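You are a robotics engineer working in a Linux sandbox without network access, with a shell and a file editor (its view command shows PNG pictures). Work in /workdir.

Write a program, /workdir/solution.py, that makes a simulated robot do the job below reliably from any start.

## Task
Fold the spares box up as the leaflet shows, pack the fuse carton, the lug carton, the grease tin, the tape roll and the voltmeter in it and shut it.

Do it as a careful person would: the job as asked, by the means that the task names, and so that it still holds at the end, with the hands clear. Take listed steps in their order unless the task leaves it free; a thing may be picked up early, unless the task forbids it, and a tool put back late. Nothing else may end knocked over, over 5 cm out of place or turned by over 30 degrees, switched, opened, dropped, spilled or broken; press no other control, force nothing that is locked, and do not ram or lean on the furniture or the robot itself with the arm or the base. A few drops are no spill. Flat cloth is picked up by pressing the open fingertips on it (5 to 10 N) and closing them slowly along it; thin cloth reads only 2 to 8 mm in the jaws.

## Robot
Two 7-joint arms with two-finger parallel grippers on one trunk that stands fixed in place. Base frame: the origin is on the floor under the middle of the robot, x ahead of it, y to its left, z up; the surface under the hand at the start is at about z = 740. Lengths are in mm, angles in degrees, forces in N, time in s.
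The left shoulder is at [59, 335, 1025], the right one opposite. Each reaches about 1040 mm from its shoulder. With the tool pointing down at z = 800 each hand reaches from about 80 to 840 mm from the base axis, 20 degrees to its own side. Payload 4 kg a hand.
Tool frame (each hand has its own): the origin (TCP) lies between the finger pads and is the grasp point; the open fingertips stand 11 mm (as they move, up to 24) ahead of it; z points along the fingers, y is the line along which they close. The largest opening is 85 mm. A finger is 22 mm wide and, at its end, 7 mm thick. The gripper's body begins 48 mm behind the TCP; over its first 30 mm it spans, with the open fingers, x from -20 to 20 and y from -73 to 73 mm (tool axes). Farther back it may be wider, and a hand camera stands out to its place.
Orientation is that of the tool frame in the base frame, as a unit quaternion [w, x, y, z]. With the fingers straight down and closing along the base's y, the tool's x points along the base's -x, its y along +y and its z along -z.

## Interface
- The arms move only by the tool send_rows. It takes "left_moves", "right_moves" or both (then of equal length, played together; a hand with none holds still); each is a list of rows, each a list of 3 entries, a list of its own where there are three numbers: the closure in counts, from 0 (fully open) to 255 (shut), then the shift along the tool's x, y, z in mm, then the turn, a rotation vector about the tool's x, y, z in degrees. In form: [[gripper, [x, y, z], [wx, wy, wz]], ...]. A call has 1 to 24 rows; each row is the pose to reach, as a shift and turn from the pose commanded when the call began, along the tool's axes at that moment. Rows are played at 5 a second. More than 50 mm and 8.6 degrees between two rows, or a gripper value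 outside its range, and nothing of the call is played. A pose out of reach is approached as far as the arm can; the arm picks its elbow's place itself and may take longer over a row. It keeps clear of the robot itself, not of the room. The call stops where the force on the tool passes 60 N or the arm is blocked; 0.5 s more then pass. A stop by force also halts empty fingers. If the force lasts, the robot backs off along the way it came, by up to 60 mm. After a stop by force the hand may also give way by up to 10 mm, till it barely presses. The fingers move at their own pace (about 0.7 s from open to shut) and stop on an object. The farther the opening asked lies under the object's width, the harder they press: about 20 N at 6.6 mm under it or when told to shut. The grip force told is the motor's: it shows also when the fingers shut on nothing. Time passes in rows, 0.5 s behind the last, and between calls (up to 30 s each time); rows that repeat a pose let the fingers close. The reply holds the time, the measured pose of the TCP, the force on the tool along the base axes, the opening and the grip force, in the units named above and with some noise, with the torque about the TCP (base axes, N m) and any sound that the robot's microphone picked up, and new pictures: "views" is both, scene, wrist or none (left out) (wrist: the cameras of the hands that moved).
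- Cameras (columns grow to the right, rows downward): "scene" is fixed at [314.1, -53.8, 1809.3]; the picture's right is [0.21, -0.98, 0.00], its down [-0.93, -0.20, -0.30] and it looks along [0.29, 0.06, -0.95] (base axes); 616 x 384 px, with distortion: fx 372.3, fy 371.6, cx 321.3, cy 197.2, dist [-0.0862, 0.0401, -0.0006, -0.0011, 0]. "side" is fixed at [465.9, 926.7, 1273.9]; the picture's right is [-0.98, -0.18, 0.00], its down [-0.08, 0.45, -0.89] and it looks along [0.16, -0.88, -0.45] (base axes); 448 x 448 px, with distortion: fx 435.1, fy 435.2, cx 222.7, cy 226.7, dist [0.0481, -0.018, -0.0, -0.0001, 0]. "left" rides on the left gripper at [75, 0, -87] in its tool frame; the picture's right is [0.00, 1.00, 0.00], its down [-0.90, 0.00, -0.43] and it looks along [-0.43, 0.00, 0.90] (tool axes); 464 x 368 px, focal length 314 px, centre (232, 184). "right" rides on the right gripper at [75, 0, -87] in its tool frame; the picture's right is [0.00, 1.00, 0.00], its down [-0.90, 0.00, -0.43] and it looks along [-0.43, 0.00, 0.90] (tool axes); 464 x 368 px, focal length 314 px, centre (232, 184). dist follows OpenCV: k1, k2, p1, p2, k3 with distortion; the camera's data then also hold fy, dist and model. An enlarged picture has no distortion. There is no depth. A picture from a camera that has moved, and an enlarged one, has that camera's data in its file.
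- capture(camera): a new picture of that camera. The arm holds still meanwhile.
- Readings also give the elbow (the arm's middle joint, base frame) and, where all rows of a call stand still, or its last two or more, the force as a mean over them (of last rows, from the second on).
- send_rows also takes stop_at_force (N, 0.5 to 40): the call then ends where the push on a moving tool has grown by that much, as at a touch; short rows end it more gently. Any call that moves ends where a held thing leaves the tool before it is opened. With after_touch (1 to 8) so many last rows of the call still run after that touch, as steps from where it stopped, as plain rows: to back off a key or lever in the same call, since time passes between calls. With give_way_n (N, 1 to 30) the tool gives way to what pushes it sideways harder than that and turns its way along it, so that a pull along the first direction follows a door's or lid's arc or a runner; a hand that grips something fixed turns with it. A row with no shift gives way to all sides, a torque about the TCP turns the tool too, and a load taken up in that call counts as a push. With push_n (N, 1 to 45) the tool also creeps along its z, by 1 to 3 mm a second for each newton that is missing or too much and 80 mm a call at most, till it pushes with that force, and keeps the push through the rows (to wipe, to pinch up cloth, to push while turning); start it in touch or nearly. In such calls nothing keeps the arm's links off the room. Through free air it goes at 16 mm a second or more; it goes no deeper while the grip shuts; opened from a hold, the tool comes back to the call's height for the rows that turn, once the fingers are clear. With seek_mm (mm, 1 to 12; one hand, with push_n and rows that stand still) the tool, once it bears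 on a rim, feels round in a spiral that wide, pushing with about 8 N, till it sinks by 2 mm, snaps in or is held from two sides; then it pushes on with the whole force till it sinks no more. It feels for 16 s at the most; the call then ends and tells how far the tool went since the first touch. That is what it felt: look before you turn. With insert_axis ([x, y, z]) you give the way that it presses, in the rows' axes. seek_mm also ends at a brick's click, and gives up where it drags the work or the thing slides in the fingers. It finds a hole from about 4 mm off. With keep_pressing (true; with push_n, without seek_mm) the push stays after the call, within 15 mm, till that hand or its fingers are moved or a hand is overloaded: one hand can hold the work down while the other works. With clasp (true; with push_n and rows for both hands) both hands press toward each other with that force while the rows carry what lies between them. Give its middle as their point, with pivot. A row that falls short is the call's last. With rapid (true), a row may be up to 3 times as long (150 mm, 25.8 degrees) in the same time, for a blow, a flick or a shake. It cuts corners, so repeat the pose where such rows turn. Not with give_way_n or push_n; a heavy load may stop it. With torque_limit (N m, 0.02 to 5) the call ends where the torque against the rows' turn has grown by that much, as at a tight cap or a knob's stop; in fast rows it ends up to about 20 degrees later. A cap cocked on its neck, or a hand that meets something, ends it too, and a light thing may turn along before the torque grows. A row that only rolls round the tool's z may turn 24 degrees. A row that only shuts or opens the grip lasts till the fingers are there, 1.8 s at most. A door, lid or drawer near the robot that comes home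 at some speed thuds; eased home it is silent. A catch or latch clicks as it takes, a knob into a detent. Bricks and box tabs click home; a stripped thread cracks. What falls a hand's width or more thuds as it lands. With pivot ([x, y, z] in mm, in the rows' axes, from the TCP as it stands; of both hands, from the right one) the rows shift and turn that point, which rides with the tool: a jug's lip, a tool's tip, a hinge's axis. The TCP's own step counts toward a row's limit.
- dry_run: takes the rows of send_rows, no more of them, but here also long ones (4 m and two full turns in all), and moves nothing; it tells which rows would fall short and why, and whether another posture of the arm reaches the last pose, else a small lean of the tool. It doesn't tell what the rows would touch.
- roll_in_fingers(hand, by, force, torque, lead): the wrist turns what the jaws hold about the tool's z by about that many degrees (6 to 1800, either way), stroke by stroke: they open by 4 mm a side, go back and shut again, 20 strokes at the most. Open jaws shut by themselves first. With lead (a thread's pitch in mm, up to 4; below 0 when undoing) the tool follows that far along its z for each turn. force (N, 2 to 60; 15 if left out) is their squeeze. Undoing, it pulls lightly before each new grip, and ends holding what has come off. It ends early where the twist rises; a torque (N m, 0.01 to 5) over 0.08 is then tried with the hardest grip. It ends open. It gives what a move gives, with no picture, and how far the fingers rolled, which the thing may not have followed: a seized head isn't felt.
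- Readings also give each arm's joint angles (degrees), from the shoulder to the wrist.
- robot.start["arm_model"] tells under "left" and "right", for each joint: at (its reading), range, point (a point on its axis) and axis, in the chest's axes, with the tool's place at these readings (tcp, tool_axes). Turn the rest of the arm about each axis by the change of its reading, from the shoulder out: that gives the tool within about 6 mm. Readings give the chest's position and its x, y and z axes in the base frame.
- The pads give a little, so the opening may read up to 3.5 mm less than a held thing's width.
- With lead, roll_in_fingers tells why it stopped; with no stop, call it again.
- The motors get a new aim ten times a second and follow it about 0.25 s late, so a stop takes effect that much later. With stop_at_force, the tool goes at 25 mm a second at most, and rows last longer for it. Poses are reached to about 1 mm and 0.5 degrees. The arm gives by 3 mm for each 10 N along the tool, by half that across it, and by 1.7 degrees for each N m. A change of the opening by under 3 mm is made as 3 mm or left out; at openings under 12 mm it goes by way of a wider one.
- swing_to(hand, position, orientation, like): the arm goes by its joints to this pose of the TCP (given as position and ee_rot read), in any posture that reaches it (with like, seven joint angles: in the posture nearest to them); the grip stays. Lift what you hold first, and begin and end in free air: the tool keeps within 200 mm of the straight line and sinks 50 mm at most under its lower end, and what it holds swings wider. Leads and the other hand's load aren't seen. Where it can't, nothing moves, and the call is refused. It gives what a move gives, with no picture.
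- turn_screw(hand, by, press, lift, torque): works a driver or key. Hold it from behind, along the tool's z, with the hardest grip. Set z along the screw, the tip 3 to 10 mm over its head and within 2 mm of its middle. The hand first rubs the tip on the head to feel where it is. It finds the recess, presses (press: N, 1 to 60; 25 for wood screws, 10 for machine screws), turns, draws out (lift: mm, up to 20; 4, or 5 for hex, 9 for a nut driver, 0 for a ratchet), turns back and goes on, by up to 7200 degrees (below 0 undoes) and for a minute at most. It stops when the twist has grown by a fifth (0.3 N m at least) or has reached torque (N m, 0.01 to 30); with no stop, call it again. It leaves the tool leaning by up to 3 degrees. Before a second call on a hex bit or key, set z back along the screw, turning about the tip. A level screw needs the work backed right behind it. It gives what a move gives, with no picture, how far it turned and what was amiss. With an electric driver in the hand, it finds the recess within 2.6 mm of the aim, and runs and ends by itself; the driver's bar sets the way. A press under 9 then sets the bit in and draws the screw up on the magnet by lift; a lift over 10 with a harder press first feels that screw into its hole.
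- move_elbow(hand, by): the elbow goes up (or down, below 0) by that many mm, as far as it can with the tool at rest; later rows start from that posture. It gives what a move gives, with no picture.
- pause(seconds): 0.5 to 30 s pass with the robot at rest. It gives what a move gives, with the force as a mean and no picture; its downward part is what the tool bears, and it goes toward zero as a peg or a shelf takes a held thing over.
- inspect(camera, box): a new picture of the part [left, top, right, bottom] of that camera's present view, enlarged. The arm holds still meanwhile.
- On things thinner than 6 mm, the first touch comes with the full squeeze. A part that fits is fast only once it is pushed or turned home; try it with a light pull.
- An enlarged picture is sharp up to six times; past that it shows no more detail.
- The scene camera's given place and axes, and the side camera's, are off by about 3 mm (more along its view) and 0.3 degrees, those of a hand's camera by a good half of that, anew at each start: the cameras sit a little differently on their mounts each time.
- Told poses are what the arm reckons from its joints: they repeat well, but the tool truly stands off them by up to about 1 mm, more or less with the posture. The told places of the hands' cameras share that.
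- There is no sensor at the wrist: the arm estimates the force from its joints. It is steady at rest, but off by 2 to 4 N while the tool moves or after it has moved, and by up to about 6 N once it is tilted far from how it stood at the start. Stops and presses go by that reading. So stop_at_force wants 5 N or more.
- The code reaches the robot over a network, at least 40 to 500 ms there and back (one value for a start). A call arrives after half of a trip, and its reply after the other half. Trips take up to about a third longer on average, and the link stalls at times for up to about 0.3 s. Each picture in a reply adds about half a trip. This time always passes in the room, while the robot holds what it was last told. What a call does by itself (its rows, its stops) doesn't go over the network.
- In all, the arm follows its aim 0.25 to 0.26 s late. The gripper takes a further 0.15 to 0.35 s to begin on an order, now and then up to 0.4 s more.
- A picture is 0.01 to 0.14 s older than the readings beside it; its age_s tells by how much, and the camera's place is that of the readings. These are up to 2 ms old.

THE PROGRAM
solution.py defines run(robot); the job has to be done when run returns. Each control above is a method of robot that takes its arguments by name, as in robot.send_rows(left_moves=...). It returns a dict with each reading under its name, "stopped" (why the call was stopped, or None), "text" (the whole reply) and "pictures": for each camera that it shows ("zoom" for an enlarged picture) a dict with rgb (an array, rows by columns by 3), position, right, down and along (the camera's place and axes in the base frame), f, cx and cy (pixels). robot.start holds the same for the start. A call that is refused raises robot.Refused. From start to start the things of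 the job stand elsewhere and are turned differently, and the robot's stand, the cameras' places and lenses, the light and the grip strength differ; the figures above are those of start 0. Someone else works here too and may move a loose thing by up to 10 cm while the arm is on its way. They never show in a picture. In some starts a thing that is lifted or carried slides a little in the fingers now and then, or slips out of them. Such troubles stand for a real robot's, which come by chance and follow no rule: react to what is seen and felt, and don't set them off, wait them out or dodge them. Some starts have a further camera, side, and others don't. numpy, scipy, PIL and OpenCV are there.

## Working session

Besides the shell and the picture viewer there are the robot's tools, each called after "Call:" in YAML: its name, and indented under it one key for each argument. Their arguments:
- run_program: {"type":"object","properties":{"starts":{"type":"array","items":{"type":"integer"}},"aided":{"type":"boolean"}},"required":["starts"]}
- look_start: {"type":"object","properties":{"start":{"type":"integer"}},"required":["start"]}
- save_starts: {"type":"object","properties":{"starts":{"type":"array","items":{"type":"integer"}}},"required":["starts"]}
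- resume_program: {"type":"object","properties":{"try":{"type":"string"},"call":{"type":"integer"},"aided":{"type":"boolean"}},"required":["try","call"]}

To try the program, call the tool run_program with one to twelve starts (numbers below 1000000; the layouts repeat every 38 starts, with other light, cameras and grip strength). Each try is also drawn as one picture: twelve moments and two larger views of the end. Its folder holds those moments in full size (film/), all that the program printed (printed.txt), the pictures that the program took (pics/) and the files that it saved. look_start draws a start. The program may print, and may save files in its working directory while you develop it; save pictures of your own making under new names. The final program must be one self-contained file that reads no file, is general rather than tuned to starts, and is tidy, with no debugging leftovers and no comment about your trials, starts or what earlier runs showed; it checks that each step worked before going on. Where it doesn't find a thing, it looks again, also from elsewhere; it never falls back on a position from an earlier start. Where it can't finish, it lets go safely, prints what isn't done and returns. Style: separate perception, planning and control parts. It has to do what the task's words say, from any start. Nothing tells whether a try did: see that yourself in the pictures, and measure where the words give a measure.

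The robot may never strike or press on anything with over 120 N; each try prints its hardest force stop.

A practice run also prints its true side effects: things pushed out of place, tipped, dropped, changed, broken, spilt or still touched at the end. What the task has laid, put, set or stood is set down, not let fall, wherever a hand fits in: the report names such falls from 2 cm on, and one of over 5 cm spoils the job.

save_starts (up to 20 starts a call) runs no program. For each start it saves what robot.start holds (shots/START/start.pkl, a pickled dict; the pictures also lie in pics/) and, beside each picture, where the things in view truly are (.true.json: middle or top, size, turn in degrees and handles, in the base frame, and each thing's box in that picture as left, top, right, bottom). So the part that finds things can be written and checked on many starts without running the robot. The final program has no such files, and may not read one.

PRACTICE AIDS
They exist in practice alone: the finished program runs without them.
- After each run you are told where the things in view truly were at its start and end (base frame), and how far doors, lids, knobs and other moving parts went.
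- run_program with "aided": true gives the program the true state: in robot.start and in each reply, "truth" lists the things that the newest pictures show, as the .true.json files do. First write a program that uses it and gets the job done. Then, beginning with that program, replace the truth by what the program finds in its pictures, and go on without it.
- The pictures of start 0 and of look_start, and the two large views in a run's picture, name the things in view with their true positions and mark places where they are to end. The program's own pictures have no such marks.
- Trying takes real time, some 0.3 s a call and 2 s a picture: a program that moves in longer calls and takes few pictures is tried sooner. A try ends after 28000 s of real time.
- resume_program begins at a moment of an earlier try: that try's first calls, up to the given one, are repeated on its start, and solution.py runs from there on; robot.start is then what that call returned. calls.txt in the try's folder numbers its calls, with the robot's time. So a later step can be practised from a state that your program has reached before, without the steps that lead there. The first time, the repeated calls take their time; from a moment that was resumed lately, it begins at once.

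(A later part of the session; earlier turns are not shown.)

```bash
cd /workdir; cat tmp/show.py; tail -70 runs/054_start78/log.txt | cut -c1-260; cat runs/054_start78/printed.txt | tail; cat d3/dbg2.py
```

```text
import sys,pickle,cv2,numpy as np,glob
def sheet(ims,W=1400):
    rows,cur=[],[]
    for i in ims:
        if cur and sum(a.shape[1] for a in cur)+i.shape[1]>W: rows.append(cur); cur=[]
        cur.append(i)
    rows.append(cur); out=[]
    for r in rows:
        H=max(a.shape[0] for a in r); out.append(np.hstack([np.pad(a,((0,H-a.shape[0]),(0,0),(0,0))) for a in r]))
    w=max(r.shape[1] for r in out)
    return np.vstack([np.pad(r,((0,0),(0,w-r.shape[1]),(0,0))) for r in out])
if __name__=='__main__':
    ims=[]
    for a in sys.argv[1:]:
        run,st,n,*c=a.split(':')
        d=pickle.load(open(f'/workdir/runs/{int(run):03d}_start{st}/look{int(n):02d}.pkl','rb'))
        for k,p in d['pictures'].items():
            if (k[0] in c[0]) if c else k!='scene':
                im=np.ascontiguousarray(p['rgb'][:,:,::-1]); cv2.putText(im,f'{st}:{n} {k}',(4,16),0,0.5,(0,255,255),1); ims.append(im)
    cv2.imwrite('/workdir/tmp/a.png',sheet(ims))
look27 #161 319s/599 look_at_box B(498,-56,272)e(-0,0,-0) True q67 rlw=93/91 bw=15/16 clicks=2 [0.2]
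> plan_grasp fuse carton Spot(x=804.0, y=200.0, yaw=92.0) Spot(x=497.5, y=-55.7, yaw=271.9) Spot(x=466.0, y=-101.8, yaw=271.9)
  = (-1, 254.0, 271.9)
#162 324s send_ L(-436,-48,83) F(-0,-1,0) op81 j5,-4,38,28 R(245,14,239) F(-3,1,1) j-78,24,74,68 rs=89 rbe=86 rfe=90 rlw=91 wt=88 ls=90 iw=91 fw=89 bw=16 B498,-56,741/-88/0 
look28 #163 324s/603 look_at_spare left fuse carton 0 (434,380,74)e(-0,2,-1) q76 op 80.8  [0.0]
#164 326s send_ L(-437,-49,43) F(0,-0,0) op81 j4,-5,31,28 R(245,14,239) F(-1,1,2) j-78,24,74,68 rs=89 rbe=86 rfe=90 rlw=91 ls=90 wt=88 iw=91 fw=89 lfe=90 B498,-56,741/-88/0 
#165 328s send_ L(-437,-49,22) F(0,-1,1) op81 j4,-5,27,29 R(245,14,239) F(-2,0,2) j-78,24,74,68 rs=89 rbe=86 rfe=90 rlw=91 ls=90 wt=88 iw=91 fw=89 lfe=90 B498,-56,741/-88/0 
look29 #166 328s/607 look_at_spare left fuse carton 0 (434,378,74)e(-0,0,-1) q60 op 80.8  [0.0]
#167 328s send_ L(-435,-49,11) F(-0,-1,1) op81 j4,-6,25,29 R(245,14,239) F(-1,0,1) j-78,24,74,68 rs=89 rbe=86 rfe=90 rlw=91 ls=90 wt=88 iw=91 fw=89 lfe=90 B498,-56,741/-88/0 
#168 330s send_ L(-436,-49,-6) F(-1,-1,1) op81 j3,-6,22,29 R(245,14,239) F(-1,0,1) j-78,24,74,68 rs=89 rbe=86 rfe=90 rlw=91 ls=90 wt=88 iw=91 fw=89 lfe=90 B498,-56,741/-88/0 
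#169 331s send_ L(-436,-49,-6) F(-1,-1,2) op66 j3,-6,22,29 R(245,14,239) F(-1,1,1) j-78,24,74,68 rs=89 rbe=86 rfe=90 rlw=91 ls=90 wt=88 iw=91 fw=89 lfe=90 B498,-56,741/-88/0 
#170 332s send_ L(-436,-49,94) F(-0,-1,0) op66 j5,-4,40,27 R(245,14,239) F(-2,0,2) j-78,24,74,68 rs=89 rbe=86 rfe=90 rlw=91 wt=88 ls=90 iw=91 fw=89 bw=16 B498,-56,741/-88/0 
#171 336s send_ L(45,-32,69) F(1,-1,0) op66 j18,-16,61,-38 R(245,14,239) F(-3,0,1) j-78,24,74,68 wt=88 rfe=90 iw=91 fw=89 rs=89 rbe=86 lfe=90 bw=16 ls=90 B498,-56,741/-88/0 
look30 #172 336s/615 look_at_spare left fuse carton 69 (463,-101,92)e(-4,1,-0) q64 op 65.9  [0.0]
#173 337s send_ L(45,-32,56) F(-1,-1,0) op66 j18,-16,60,-38 R(245,14,239) F(-3,0,2) j-78,24,74,68 wt=88 rfe=90 iw=91 fw=89 rs=89 rbe=86 lfe=90 bw=16 ls=90 B498,-56,741/-88/0 
#174 340s send_ L(45,-32,1) F(0,-2,0) op66 j18,-18,54,-36 R(245,14,239) F(-3,-0,2) j-78,24,74,68 rfe=90 iw=91 fw=89 rs=89 wt=88 rbe=86 lfe=90 bw=16 ls=90 B498,-56,741/-88/0 
#175 341s send_ L(45,-32,2) F(0,-1,0) op73 j18,-18,54,-36 R(245,14,239) F(-3,-0,2) j-78,24,74,68 rfe=90 iw=91 fw=89 wt=88 rs=89 rbe=86 lfe=90 bw=16 ls=90 B498,-56,741/-88/0 
#176 343s send_ L(45,-32,94) F(0,-0,0) op73 j19,-15,64,-38 R(245,14,239) F(-3,1,1) j-78,24,74,68 wt=88 rfe=90 iw=91 fw=89 rs=89 rbe=86 lfe=90 bw=16 ls=90 B498,-56,741/-88/0 
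look31 #177 343s/622 look_at_spare left fuse carton 3.0 (467,-101,92)e(-1,1,0) q85 op 72.9  [0.0]
> plan_grasp lug carton Spot(x=804.0, y=200.0, yaw=92.0) Spot(x=497.5, y=-55.7, yaw=271.9) Spot(x=462.5, y=-13.8, yaw=271.9)
  = (-1, 253.9, 271.9)
#178 347s send_ L(-343,84,82) F(0,-1,-1) j4,-3,51,14 R(245,14,239) F(-3,1,2) j-78,24,74,68 ls=90 llw=89 lbe=87 rs=89 rbe=86 rfe=90 rlw=91 lfe=90 B498,-56,741/-88/0 
look32 #179 347s/625 look_at_spare left lug carton 0 (570,290,74)e(0,1,-0) q82 op 84.0  [0.0]
#180 348s send_ L(-343,84,42) F(-1,-1,0) j3,-3,46,14 R(245,14,239) F(-4,1,1) j-78,24,74,68 ls=90 llw=89 lbe=87 rs=89 rbe=86 rfe=90 rlw=91 lfe=90 B498,-56,741/-88/0 
#181 349s send_ L(-343,85,21) F(-0,-1,0) j3,-4,43,15 R(245,14,239) F(-4,1,1) j-78,24,74,68 ls=90 llw=89 lbe=87 rs=89 rbe=86 rfe=90 lfe=90 rlw=91 B498,-56,741/-88/0 
look33 #182 349s/628 look_at_spare left lug carton 0 (570,290,74)e(0,1,-0) q66 op 84.0  [0.0]
#183 350s send_ L(-343,84,9) F(-0,-0,0) j3,-4,42,15 R(245,14,239) F(-4,1,1) j-78,24,74,68 ls=90 llw=89 lbe=87 rs=89 rbe=86 rfe=90 lfe=90 rlw=91 wt=88 B498,-56,741/-88/0 
#184 351s send_ L(-343,84,-8) F(1,-1,-0) op84 j3,-4,40,15 R(245,14,239) F(-4,1,1) j-78,24,74,68 ls=90 lbe=87 llw=89 rs=89 rbe=86 rfe=90 lfe=90 rlw=91 wt=88 B498,-56,741/-88/0 
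#185 353s send_ L(-343,85,-7) F(-0,-1,1) op70 j3,-4,40,15 R(245,14,239) F(-4,1,1) j-78,24,74,68 ls=90 llw=89 lbe=87 rs=89 rbe=86 rfe=90 lfe=90 rlw=91 wt=88 B498,-56,741/-88/0 
#186 354s send_ L(-344,84,94) F(1,-1,-1) op70 j3,-3,53,14 R(245,14,239) F(-4,1,1) j-78,24,74,68 ls=90 llw=89 rs=89 lbe=87 rbe=86 rfe=90 rlw=91 lfe=90 B498,-56,741/-88/0 
#187 357s send_ L(-42,-33,68) F(-1,-1,0) op70 j18,-16,53,-30 R(245,14,239) F(-3,2,1) j-78,24,74,68 wt=88 lfe=90 iw=91 fw=89 ls=90 lbe=87 rfe=90 bw=16 rs=89 B498,-56,741/-88/0 
look34 #188 357s/635 look_at_spare left lug carton 69 (460,-14,92)e(-4,1,-0) q75 op 69.9  [0.0]
#189 358s send_ L(-42,-32,55) F(-0,-1,-1) op70 j18,-16,51,-30 R(245,14,239) F(-3,2,1) j-78,24,74,68 wt=88 lfe=90 iw=91 fw=89 ls=90 lbe=87 rfe=90 bw=16 rs=89 B498,-56,741/-88/0 
#190 360s send_ L(-43,-33,0) F(-1,-0,1) op70 j16,-18,44,-28 R(245,14,239) F(-3,2,1) j-78,24,74,68 lfe=90 iw=91 fw=89 wt=88 ls=90 lbe=87 rfe=90 bw=16 rs=89 B498,-56,741/-88/0 
#191 362s send_ L(-43,-33,1) F(-1,-1,0) op77 j16,-18,44,-28 R(245,14,239) F(-3,2,1) j-78,24,74,68 lfe=90 iw=91 fw=89 wt=88 ls=90 lbe=87 rfe=90 bw=16 rs=89 B498,-56,741/-88/0 
#192 363s send_ L(-43,-33,95) F(0,-1,-1) op77 j18,-14,56,-31 R(245,14,239) F(-3,2,1) j-78,24,74,68 wt=88 lfe=90 iw=91 fw=89 ls=90 lbe=87 rfe=90 bw=16 rs=89 B498,-56,741/-88/0 
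look35 #193 363s/641 look_at_spare left lug carton 3.0 (462,-13,92)e(-1,1,0) q76 op 76.9  [0.0]
> plan_grasp grease tin Spot(x=804.0, y=200.0, yaw=92.0) Spot(x=497.5, y=-55.7, yaw=271.9) Spot(x=523.4, y=5.1, yaw=321.9)
  = (-1, 313.7, 321.9)
#194 367s send_ L(-341,232,89) F(1,-1,1) op62 j29,-26,77,-35 R(244,14,239) F(-3,1,1) j-78,24,74,68 llw=89 rs=89 rbe=86 rfe=90 rlw=91 lbe=87 wt=88 ls=90 B498,-56,741/-88/0 
look36 #195 367s/645 look_at_spare left grease tin 0 (725,291,44)e(-0,1,-0) q85 op 61.9  [0.0]
#196 368s send_ L(-339,240,51) F(-1,-2,1) op62 j28,-26,74,-35 R(245,14,239) F(-2,0,1) j-78,24,74,68 llw=89 rs=89 rbe=86 rfe=90 rlw=91 lbe=87 ls=90 lf=58 B498,-56,741/-88/0 
#197 369s send_ L(-339,238,28) F(0,-1,2) op62 j28,-26,71,-35 R(245,14,239) F(-2,1,0) j-78,24,74,68 llw=89 rs=89 rbe=86 rfe=90 rlw=91 lbe=87 ls=90 lf=58 B498,-56,741/-88/0 
look37 #198 369s/648 look_at_spare left grease tin 0 (725,290,7)e(0,0,0) q78 op 61.9  [0.0]
#199 370s send_ L(-338,240,22) F(-0,-1,1) op62 j28,-26,71,-35 R(245,14,239) F(-2,0,1) j-78,24,74,68 llw=89 rs=89 rbe=86 rfe=90 rlw=91 lbe=87 ls=90 lf=58 B498,-56,741/-88/0 
#200 372s send_ L(-339,240,-1) F(0,0,0) op62 j27,-27,68,-35 R(245,14,239) F(-2,0,1) j-78,24,74,68 llw=89 rs=89 rbe=86 rfe=90 rlw=91 lbe=87 ls=90 wt=88 B498,-56,741/-88/0 
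#201 374s send_ L(-338,240,-0) F(0,0,1) op48 j27,-27,68,-35 R(245,14,239) F(-2,1,1) j-78,24,74,68 llw=89 rs=89 rbe=86 rfe=90 lbe=87 rlw=91 ls=90 lf=58 B498,-56,741/-88/0 
#202 375s send_ L(-339,239,94) F(-0,-0,-1) op48 j30,-26,79,-36 R(245,14,239) F(-2,0,0) j-78,24,74,68 llw=89 rs=89 rbe=86 rfe=90 rlw=91 lbe=87 wt=88 lf=58 B498,-56,741/-88/0 
#203 377s send_ L(-129,81,88) F(-1,0,1) op39 j33,-27,63,-58 R(245,14,239) F(-4,0,1) j-78,24,74,68 lbe=87 ls=90 llw=89 bw=16 lfe=90 wt=88 iw=91 fw=89 B498,-56,741/-88/0 stopped in row 8 (left hand): the held thing left the tool; the commanded pose is now the me
#204 378s send_ L(-60,27,73) F(-0,-2,1) op39 j33,-27,61,-68 R(245,13,240) F(-3,0,0) j-78,24,74,68 lbe=87 ls=90 lfe=90 wt=88 bw=16 iw=91 fw=89 rbe=86 llw=89 B498,-56,741/-88/0 
look38 #205 378s/656 look_at_spare left grease tin 3.0 None q0 op 38.9  [0.0]
#206 382s send_ L(-101,60,190) F(1,-1,0) j-66,17,46,57 R(99,59,190) F(-3,1,4) j-75,23,58,65 rbe=86 lbe=87 rs=89 ls=90 rlw=91 llw=89 rfe=90 lfe=90 bw=16 B498,-56,741/-88/0 
  drift 0.4 0.5
look39 #208 382s/662 look_at_box B(498,-56,272)e(-0,0,-0) True q71 clicks=2 [0.1]
#209 385s send_ L(-305,32,340) F(1,-0,1) j-75,14,84,67 R(195,15,340) F(-2,1,1) j-81,19,85,63 rs=89 rbe=86 rlw=91 rfe=90 wt=88 ls=90 iw=91 fw=89 llw=89 B498,-56,741/-88/0 
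#210 389s swing L(-305,33,340) F(1,-1,1) j-2,-24,87,99 R(195,15,340) F(-2,-1,1) j-81,19,85,63 rs=89 rbe=86 rlw=91 rfe=90 wt=88 ls=90 iw=91 fw=89 llw=89 B498,-56,741/-88/0 
#211 393s swing L(-305,33,340) F(0,-1,0) j-2,-24,87,99 R(194,15,340) F(-2,0,-0) j-2,-24,87,100 rs=89 rbe=86 rlw=91 rfe=90 wt=88 ls=90 iw=91 fw=89 llw=89 B498,-56,741/-88/0 
look40 #214 393s/672 survey B(498,-56,272)e(-0,0,-0) t(564,-303,90)e(1,0,0) v(672,-289,4)e(-0,1,1) f(466,-99,88)e(-2,3,-4) l(461,-9,91)e(-2,5,-1) S[804. 200.  92.]  [0.2]
#215 396s send_ L(-477,-12,340) F(1,-1,0) j2,-22,97,120 R(363,-41,340) F(-3,3,0) j3,-23,97,120 rs=89 B498,-56,741/-88/0 
look41 #218 396s/676 survey B(498,-56,272)e(-0,0,-0) t(564,-301,45)e(1,2,-0) v(672,-289,3)e(0,1,0) f(461,-97,91)e(-7,5,-1) l(458,-7,92)e(-5,7,0) S[804. 200.  92.]  [0.1]
#219 398s send_ L(-362,115,339) F(-0,-1,1) j1,-25,97,101 R(257,93,340) F(-3,1,1) j-0,-24,97,101 rlw=91 rs=89 rbe=86 llw=89 rfe=90 lf=58 bw=16 B498,-56,741/-88/0 
look42 #222 398s/679 survey B(498,-56,272)e(-0,0,-0) t(564,-302,90)e(1,1,0) v(672,-289,4)e(0,1,1) f(463,-97,90)e(-5,5,-2) l(458,-8,93)e(-5,6,1) S[804. 200.  92.]  [0.1]
#223 401s send_ L(-228,-51,340) F(1,-1,0) j-4,-25,79,91 R(112,-63,340) F(-2,1,1) j-4,-25,79,91 wt=88 rfe=90 rs=89 iw=91 fw=89 rbe=86 ls=90 lfe=90 lbe=87 B498,-56,741/-88/0 
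look43 #226 401s/683 survey B(498,-56,272)e(-0,0,-0) t(564,-302,90)e(1,1,0) v(672,-289,4)e(0,1,1) f(467,-101,94)e(-1,1,2) l(463,-12,92)e(-0,2,-0) S[804. 200.  92.]  [0.1]
#227 403s send_ L(-305,33,340) F(0,-1,1) j-1,-24,87,100 R(195,15,340) F(-1,-0,2) j-0,-25,87,100 rs=89 rbe=86 rlw=91 rfe=90 wt=88 ls=90 iw=91 fw=89 llw=89 B498,-56,741/-88/0 
look44 #230 403s/686 survey B(498,-56,272)e(-0,0,-0) t(564,-303,90)e(1,0,0) v(672,-290,3)e(-0,0,-0) f(466,-100,90)e(-2,2,-2) l(462,-10,90)e(-1,4,-2) S[804. 200.  92.]  [0.1]
> withdraw
#231 404s send_ L(-305,33,340) F(-0,-1,1) j-1,-24,87,100 R(195,15,340) F(-1,-0,1) j-0,-25,87,100 rs=89 rbe=86 rlw=91 rfe=90 wt=88 ls=90 iw=91 fw=89 llw=89 B498,-56,741/-88/0 
#232 405s send_ L(-320,33,371) F(-0,0,0) j-1,-24,93,99 R(210,15,371) F(-2,-0,-0) j0,-25,93,99 rs=89 rbe=86 rlw=91 rfe=90 wt=88 ls=90 iw=91 fw=89 llw=89 B498,-56,741/-88/0 
#233 406s send_ L(-320,33,371) F(-0,0,1) j-1,-24,93,99 R(209,14,372) F(-2,-0,0) j0,-25,93,99 rs=89 rbe=86 rlw=91 rfe=90 wt=88 ls=90 iw=91 fw=89 llw=89 B498,-56,741/-88/0 
#125 240s send_ L(-102,32,10) F(-1,-2,2) op3 j-13,3,75,-29 R(-63,-62,8) F(-3,2,3) op28 j-34,27,23,34 lfe=90 ls=90 lbe=87 iw=59 fw=89 wt=97 rfe=90 B497,-51,742/-90/0 stopped in row 6 (right hand): the held thing left the tool; the commanded pose is now the measured one
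#203 377s send_ L(-129,81,88) F(-1,0,1) op39 j33,-27,63,-58 R(245,14,239) F(-4,0,1) j-78,24,74,68 lbe=87 ls=90 llw=89 bw=16 lfe=90 wt=88 iw=91 fw=89 B498,-56,741/-88/0 stopped in row 8 (left hand): the held thing left the tool; the commanded pose is now the measured one
Stopped: the grease tin is not found. Not done: pack the spares, shut the lid

# ---- development logging
def _tr():
    T = D['truth']; t = T.get('spares box')
    return T, (t and Spot(*t['centre'][:2], t['yaw']))
_short = lambda k: ''.join(w[0] for w in k.split())
_pic = Arms.picture
def _keep(arms, camera):
    p = _pic(arms, camera); D.setdefault('pics', {})[camera] = p; return p
Arms.picture = _keep
def _wrap_eyes(name):
    f = getattr(Eyes, name)
    def g(e, *a):
        prior = dict(box=e.box and tuple(e.box), angles=dict(e.angles), spares={k: tuple(v) for k, v in e.spares.items()})
        D['pics'] = {}; t0 = time.process_time(); D['q'] = []; r = f(e, *a); T, tb = _tr(); A = e.arms; D['looks'] += 1
        args = a if name != 'survey' else ()
        pickle.dump(dict(kind=name, args=args, pictures=D['pics'], truth=dict(T), prior=prior, call=D['n'], mounts=e.mounts, hands={s: (A.measured(s).p, A.measured(s).R, A.opening(s)) for s in NAME}), open(f"look{D['looks']:02d}.pkl", 'wb'))
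        out = [f"look{D['looks']} #{D['n']} {A.reply['time_s']:.0f}s/{time.time() - D['t0']:.0f} {name}"]
        def err(p, k):
            t = T.get(k); return f"({p.x:.0f},{p.y:.0f},{p.yaw:.0f})" + (f"e({p.x - t['centre'][0]:.0f},{p.y - t['centre'][1]:.0f},{wrap(p.yaw - t['yaw'], 180) * (k not in SPARES or not SPARES[k].round):.0f})" if t else '')
        if name in ('survey', 'look_at_box'): out.append('B' + (err(e.box, 'spares box') if e.box else '-'))
        if name == 'survey': out += [k[0] + err(p, k) for k, p in e.spares.items()] + ['S' + str(e.stand and np.round(e.stand))]
        if name == 'look_at_box': out += [r, 'q%d' % (100 * D['q'][-1])] + [f"{_short(k)}={e.angles.get(k, -99):.0f}" + (f"/{T['spares box ' + k]['now']:.0f}" if 'spares box ' + k in T else '') for k in a[0]]
        if name == 'look_at_spare': out += [NAME[a[0]], a[1], a[2], r and err(r, a[1]), 'q%d' % (100 * D['q'][-1]), 'op', A.opening(a[0])]
        if name == 'look_into_box': out += [r, ' '.join('%d' % (100 * q) for q in D['q'])]
        if name == 'calibrate': out += [e.mounts]
        note(*out, f'clicks={A.clicks}' if name == 'look_at_box' else '', f'[{time.process_time() - t0:.1f}]'); return r
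    setattr(Eyes, name, g)
for _n in ('survey', 'calibrate', 'look_at_box', 'look_at_spare', 'look_into_box'): _wrap_eyes(_n)
def _tap(name, pick=None):
    f = globals()[name]
    def g(*a, **k):
        if pick is None: note('>', name, *[x for x in a if isinstance(x, (int, float, str, Spot))])
        r = f(*a, **k)
        if pick is not None: D['q'].append(r[pick])
        elif r is not None: note('  =', r)
        return r
    globals()[name] = g
_tap('fit_box', 2); _tap('find_spare', 0)
for _n in 'plan_route plan_grasp parking slide_blank withdraw tilt_by_edge tilt_by_side fold_side fold_ear roll_front_wall squeeze_front_wall press_tabs fold_flap fold_wing lower_lid tuck_flap'.split(): _tap(_n)
_dd = Arms.drop_drift
def _dd2(arms):
    note('  drift', *[np.linalg.norm(arms.measured(s).p - arms.aim[s].p) for s in NAME]); _dd(arms)
Arms.drop_drift = _dd2
```

View /workdir/runs/054_start78/film.png

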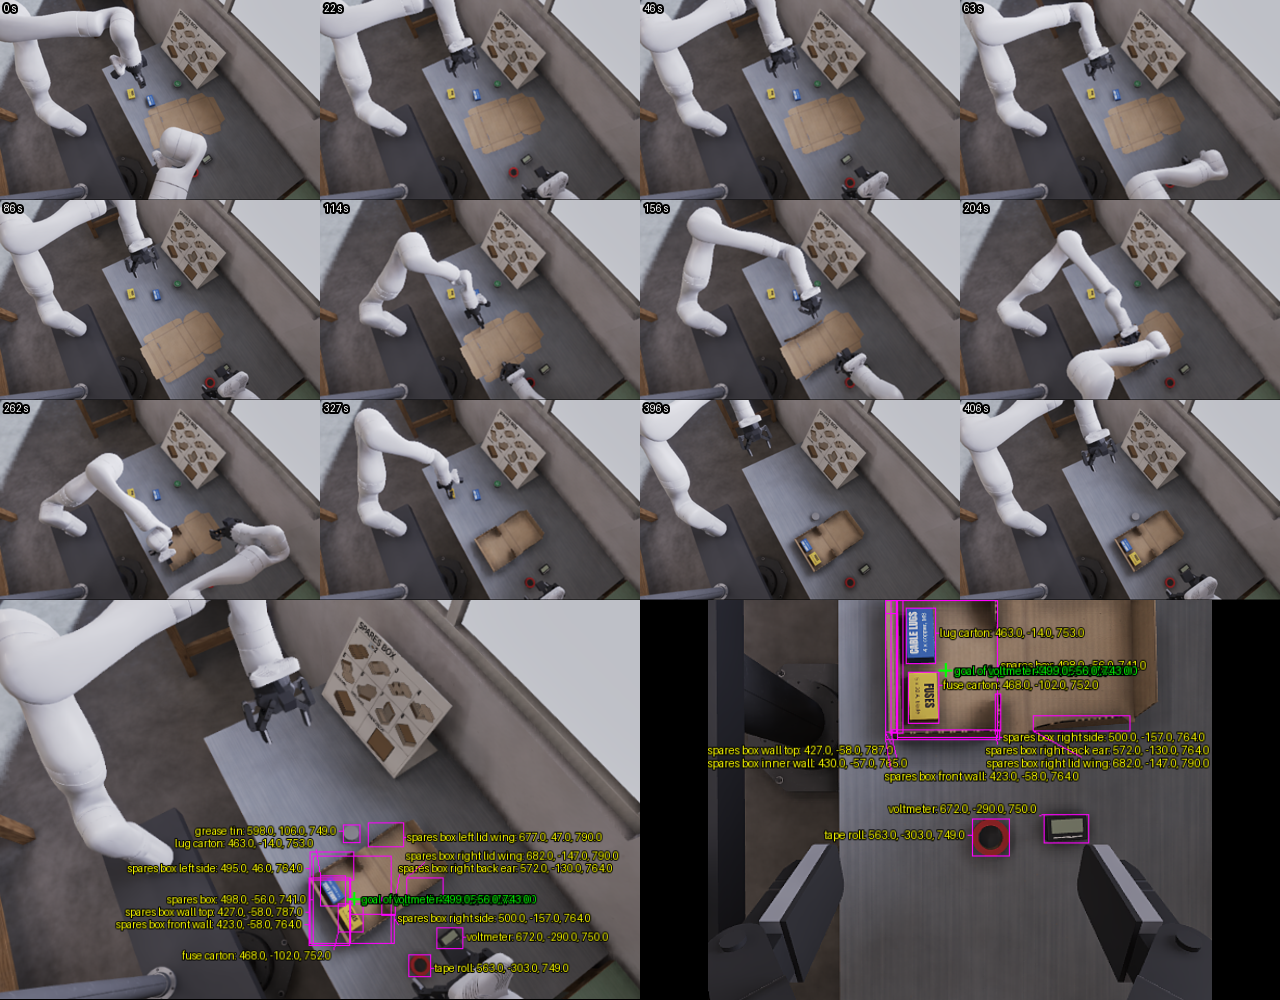

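```bash
cd /workdir; python tmp/show.py 54:78:40:lrs 54:78:41:l 54:78:42:l 54:78:43:l 54:78:39:l 54:78:38:l; grep -n "left the tool" runs/05[0-4]*/log.txt | grep -v "op3 \|op[0-9] " | cut -c1-120
```

```text
runs/054_start78/log.txt:229:#203 377s send_ L(-129,81,88) F(-1,0,1) op39 j33,-27,63,-58 R(245,14,239) F(-4,0,1) j-78,24
runs/054_start85/log.txt:21:#16 25s send_ L(69,-269,68) F(0,1,2) op59 j19,-14,33,34 R(257,201,240) F(1,1,-0) j-0,-25,75,
```

View /workdir/tmp/a.png

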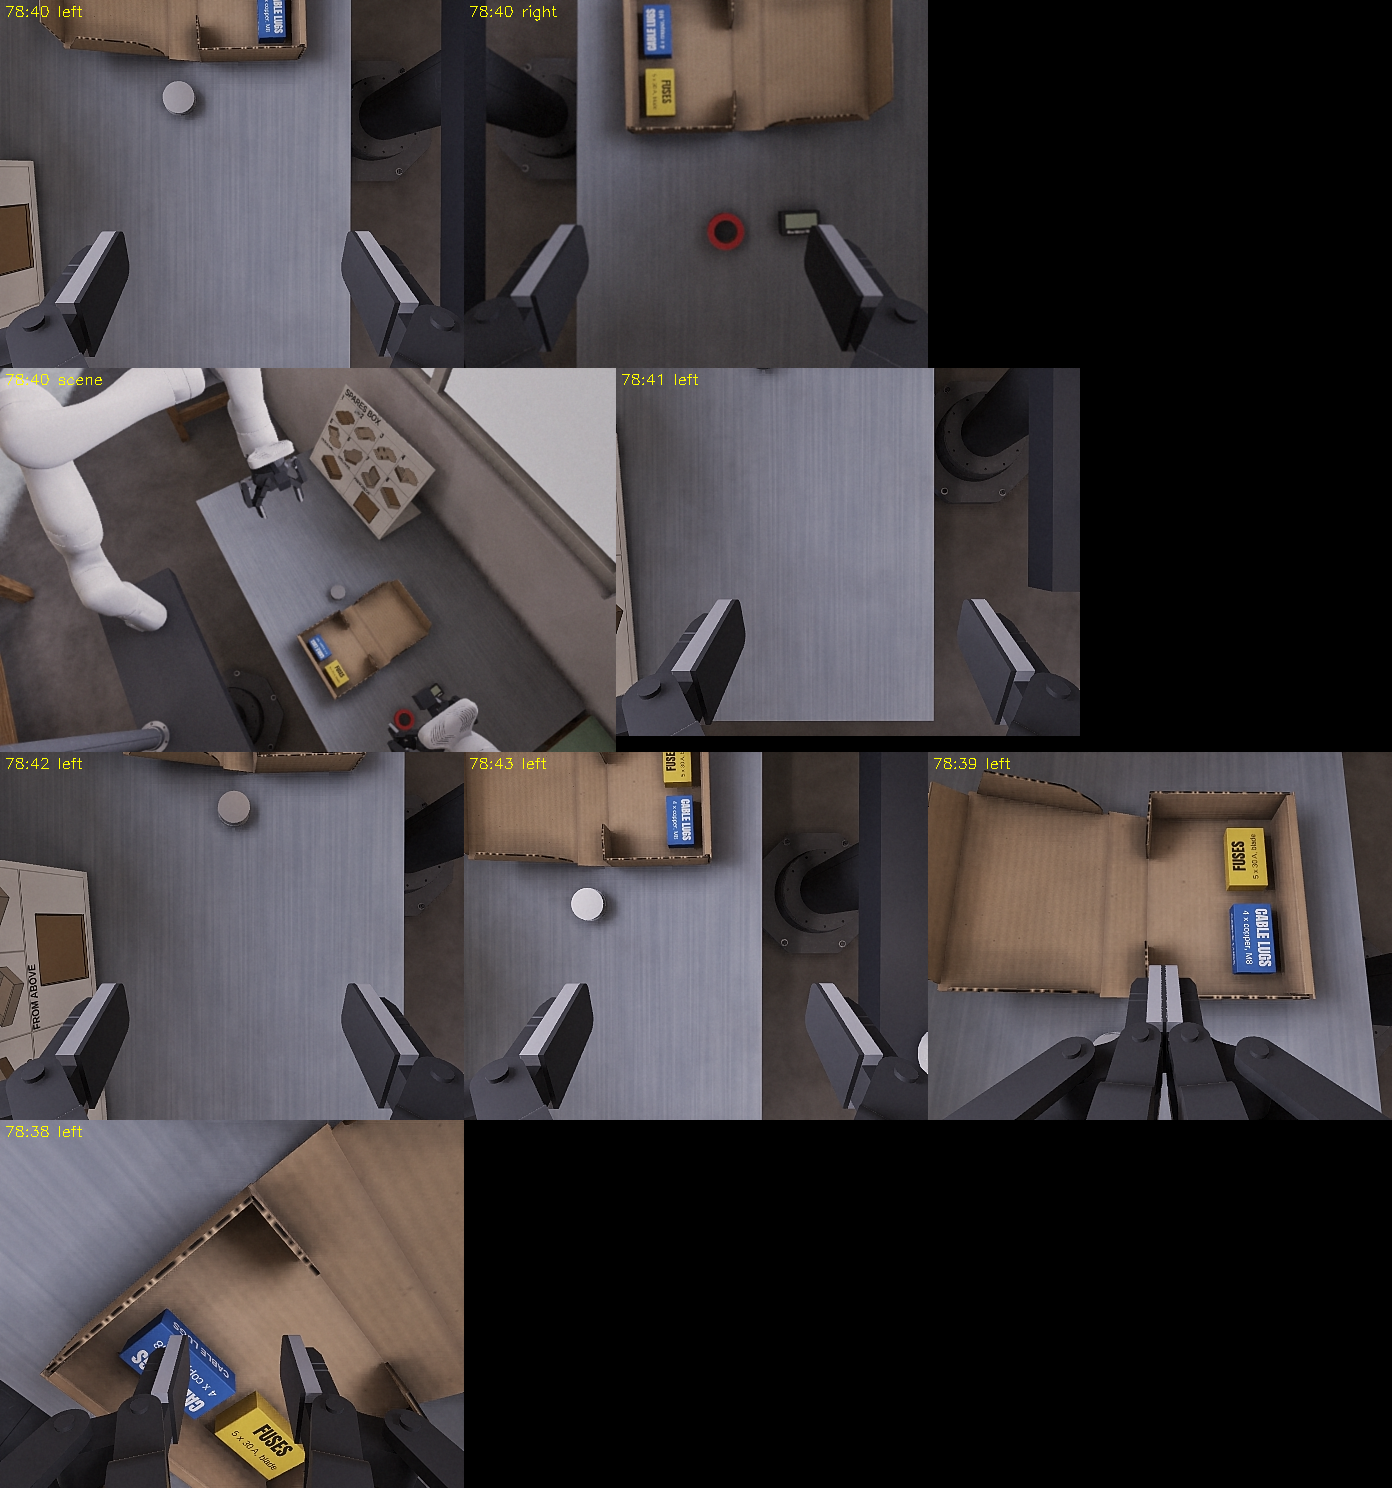

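```bash
cd /workdir; cat d3/res.py; cat d3/r1.py; cat d3/dbg.py; cat d3/mk.py; grep -l "left the tool" runs/*/log.txt | wc -l; grep -n "left the tool" runs/*/log.txt | grep -v " op[0-9] " | cut -c1-140 | tail -30; ls tmp
```

```text
def resumed(robot, dx=0, dy=0, dyaw=0):
    job = Job(robot); remember(robot.start)
    for c in ('left', 'right', 'scene'): job.arms.picture(c)
    T, tb = _tr(); e = job.eyes
    e.box = Spot(tb.x + dx, tb.y + dy, tb.yaw + dyaw); e.angles = {k[11:]: t['now'] for k, t in T.items() if 'now' in t}
    e.spares = {k: Spot(*T[k]['centre'][:2], T[k]['yaw']) for k in SPARES if k in T}
    job.arms.aim = {s: p.gripping(SHUT if job.arms.opening(s) < 2 else p.grip) for s, p in job.arms.aim.items()}
    return job

def st(tag, job):
    T = D['truth']; a = {k[11:]: t['now'] for k, t in T.items() if 'now' in t}
    print(tag, *(f"{_short(k)}={a.get(k)}" for k in ('front wall', 'wall top', 'inner wall')), job.arms.opening(ROLLER), job.arms.reply['right_finger_force'], job.arms.force(ROLLER), job.arms.clicks)

def run(robot):
    job = resumed(robot)
    h = job.hands
    job.arms.aim[HOLDER] = job.arms.aim[HOLDER].gripping(SHUT)
    st('start', job)
    a = h.aim(ROLLER)
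    for w in (2, 2, 13, 45):
        h.go({ROLLER: [a.gripping(closure(w))] * 5}); st(f'w{w}', job)
    h.reach({ROLLER: [touching(vec(0, -70, 56), UP, front_hand(0))]}, 75)
    for z in (45, 42, 39, 36, 33, 30, 27, 60):
        h.go({ROLLER: [touching(vec(0, -70, z), UP, front_hand(0))] * 3}); st(f'z{z}', job)

import pickle, time
np.set_printoptions(precision=1, suppress=True, linewidth=200)
D = dict(n=0, truth={}, looks=0, log=open('log.txt', 'w'), t0=time.time(), aims={})
def note(*a):
    line = ' '.join(re.sub(r'np\.float64\(([^)]*)\)', r'\1', re.sub(r'(\d\.\d)\d+', r'\1', str(x))) for x in a)
    print(line, file=D['log'], flush=True)
def ang(T):
    return ' '.join(f"{''.join(w[0] for w in t['name'][11:].split())}={t['now']:.0f}" for t in T if 'now' in t and abs(t['now']) > 1.4) + ''.join(f" B{t['centre'][0]:.0f},{t['centre'][1]:.0f},{t['centre'][2]:.0f}/{t['yaw']:.0f}/{t['tilt']}" for t in T if t['name'] == 'spares box')
def remember(r):
    for t in r.get('truth') or []: D['truth'][t['name']] = t
_call, _picture, _send = Arms.call, Arms.picture, Arms.send
def _logged(arms, control, **kw):
    _call(arms, control, **kw); r = arms.reply; D['n'] += 1; remember(r)
    t = D['truth'].get('spares box'); B = on_table(*t['centre'][:2], t['yaw']) if t else D.get('frame', Pose([0, 0, 740], np.eye(3)))
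    out = f"#{D['n']} {r['time_s']:.0f}s {control[:5]}"
    for s in NAME:
        m = B.inverse() * arms.measured(s); F = B.R.T @ arms.force(s)
        out += f" {NAME[s][0].upper()}({','.join(f'{v:.0f}' for v in m.at([0,0,23.6]))}) F({','.join(f'{v:.0f}' for v in F)})" + (f" op{arms.opening(s):.0f}" if 1 < arms.opening(s) < 84 else '') + ' j' + ','.join(f'{v:.0f}' for v in arms.joints(s)[[2, 4, 5, 6]])
    extra = [l[:170] for l in r['text'].split('\n') if l and not l.startswith(('left_', 'right_', 'time_s', 'chest', 'left joints', 'right joints', 'stopped in', 'stops so', 'all rows', 'played', 'done', 'truth'))]
    line = ' '.join([out, ang(r.get('truth') or []), (r['stopped'] or '')[:140], *extra])
    print(line, file=D['log'], flush=True)
    if r['stopped'] or 'out of reach' in r['text']: print(line)
def _shot(arms, camera):
    r = arms.robot.capture(camera=camera); D['n'] += 1; remember(r); D['last'] = r
    return r['pictures'][camera]
Arms.call, Arms.picture = _logged, _shot
import sys, ast
src = ''.join(open('/workdir/d3/' + a + '.py').read() for a in sys.argv[1:])
ast.parse(src); open('/workdir/solution.py', 'w').write(src)
36
runs/031_start23/log.txt:127:#140 288s send_ L(-58,-52,167) F(-0,-2,0) j-62,23,43,45 R(101,13,110) F(-0,1,-0) j-0,-4,80,9 rs=85 rbe=86 rfe=8
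runs/032_start24/log.txt:272:#256 519s send_ L(1,-34,95) F(-0,1,1) op75 j-52,44,70,10 R(-4,126,81) F(-2,-1,-1) j-19,-14,48,-2 lf=63 l=63 wt=
runs/046_start52/log.txt:82:#77 197s send_ L(-80,64,110) F(1,1,-2) j-37,20,89,-6 R(28,-92,181) F(1,-2,-1) j-65,12,51,70 lbe=81 ls=81 iw=52 w
runs/046_start59/log.txt:21:#16 29s send_ L(-234,123,240) F(1,0,-1) j-1,-25,75,112 R(196,180,96) F(0,1,-1) op27 j3,-2,52,62  B369,83,741/-97
runs/054_start78/log.txt:229:#203 377s send_ L(-129,81,88) F(-1,0,1) op39 j33,-27,63,-58 R(245,14,239) F(-4,0,1) j-78,24,74,68 lbe=87 ls=90 
runs/054_start85/log.txt:21:#16 25s send_ L(69,-269,68) F(0,1,2) op59 j19,-14,33,34 R(257,201,240) F(1,1,-0) j-0,-25,75,112  B587,19,741/-14
a.png
blank.png
c1.py
c2.py
e1.py
e10.py
e11.py
e12.py
e13.py
e2.py
e3.py
e4.py
e5.py
e6.py
e7.py
e8.py
e9.py
geo.py
leaf.png
lib.py
m0.png
m18.png
m2.sh
m27.png
m36.png
m9.png
mont.py
ov.py
p1.txt
p2.txt
pack.py
pack2.py
rect.py
show.py
sm.py
stitch.py
t1.py
t2.py
t3.py
t4.py
```

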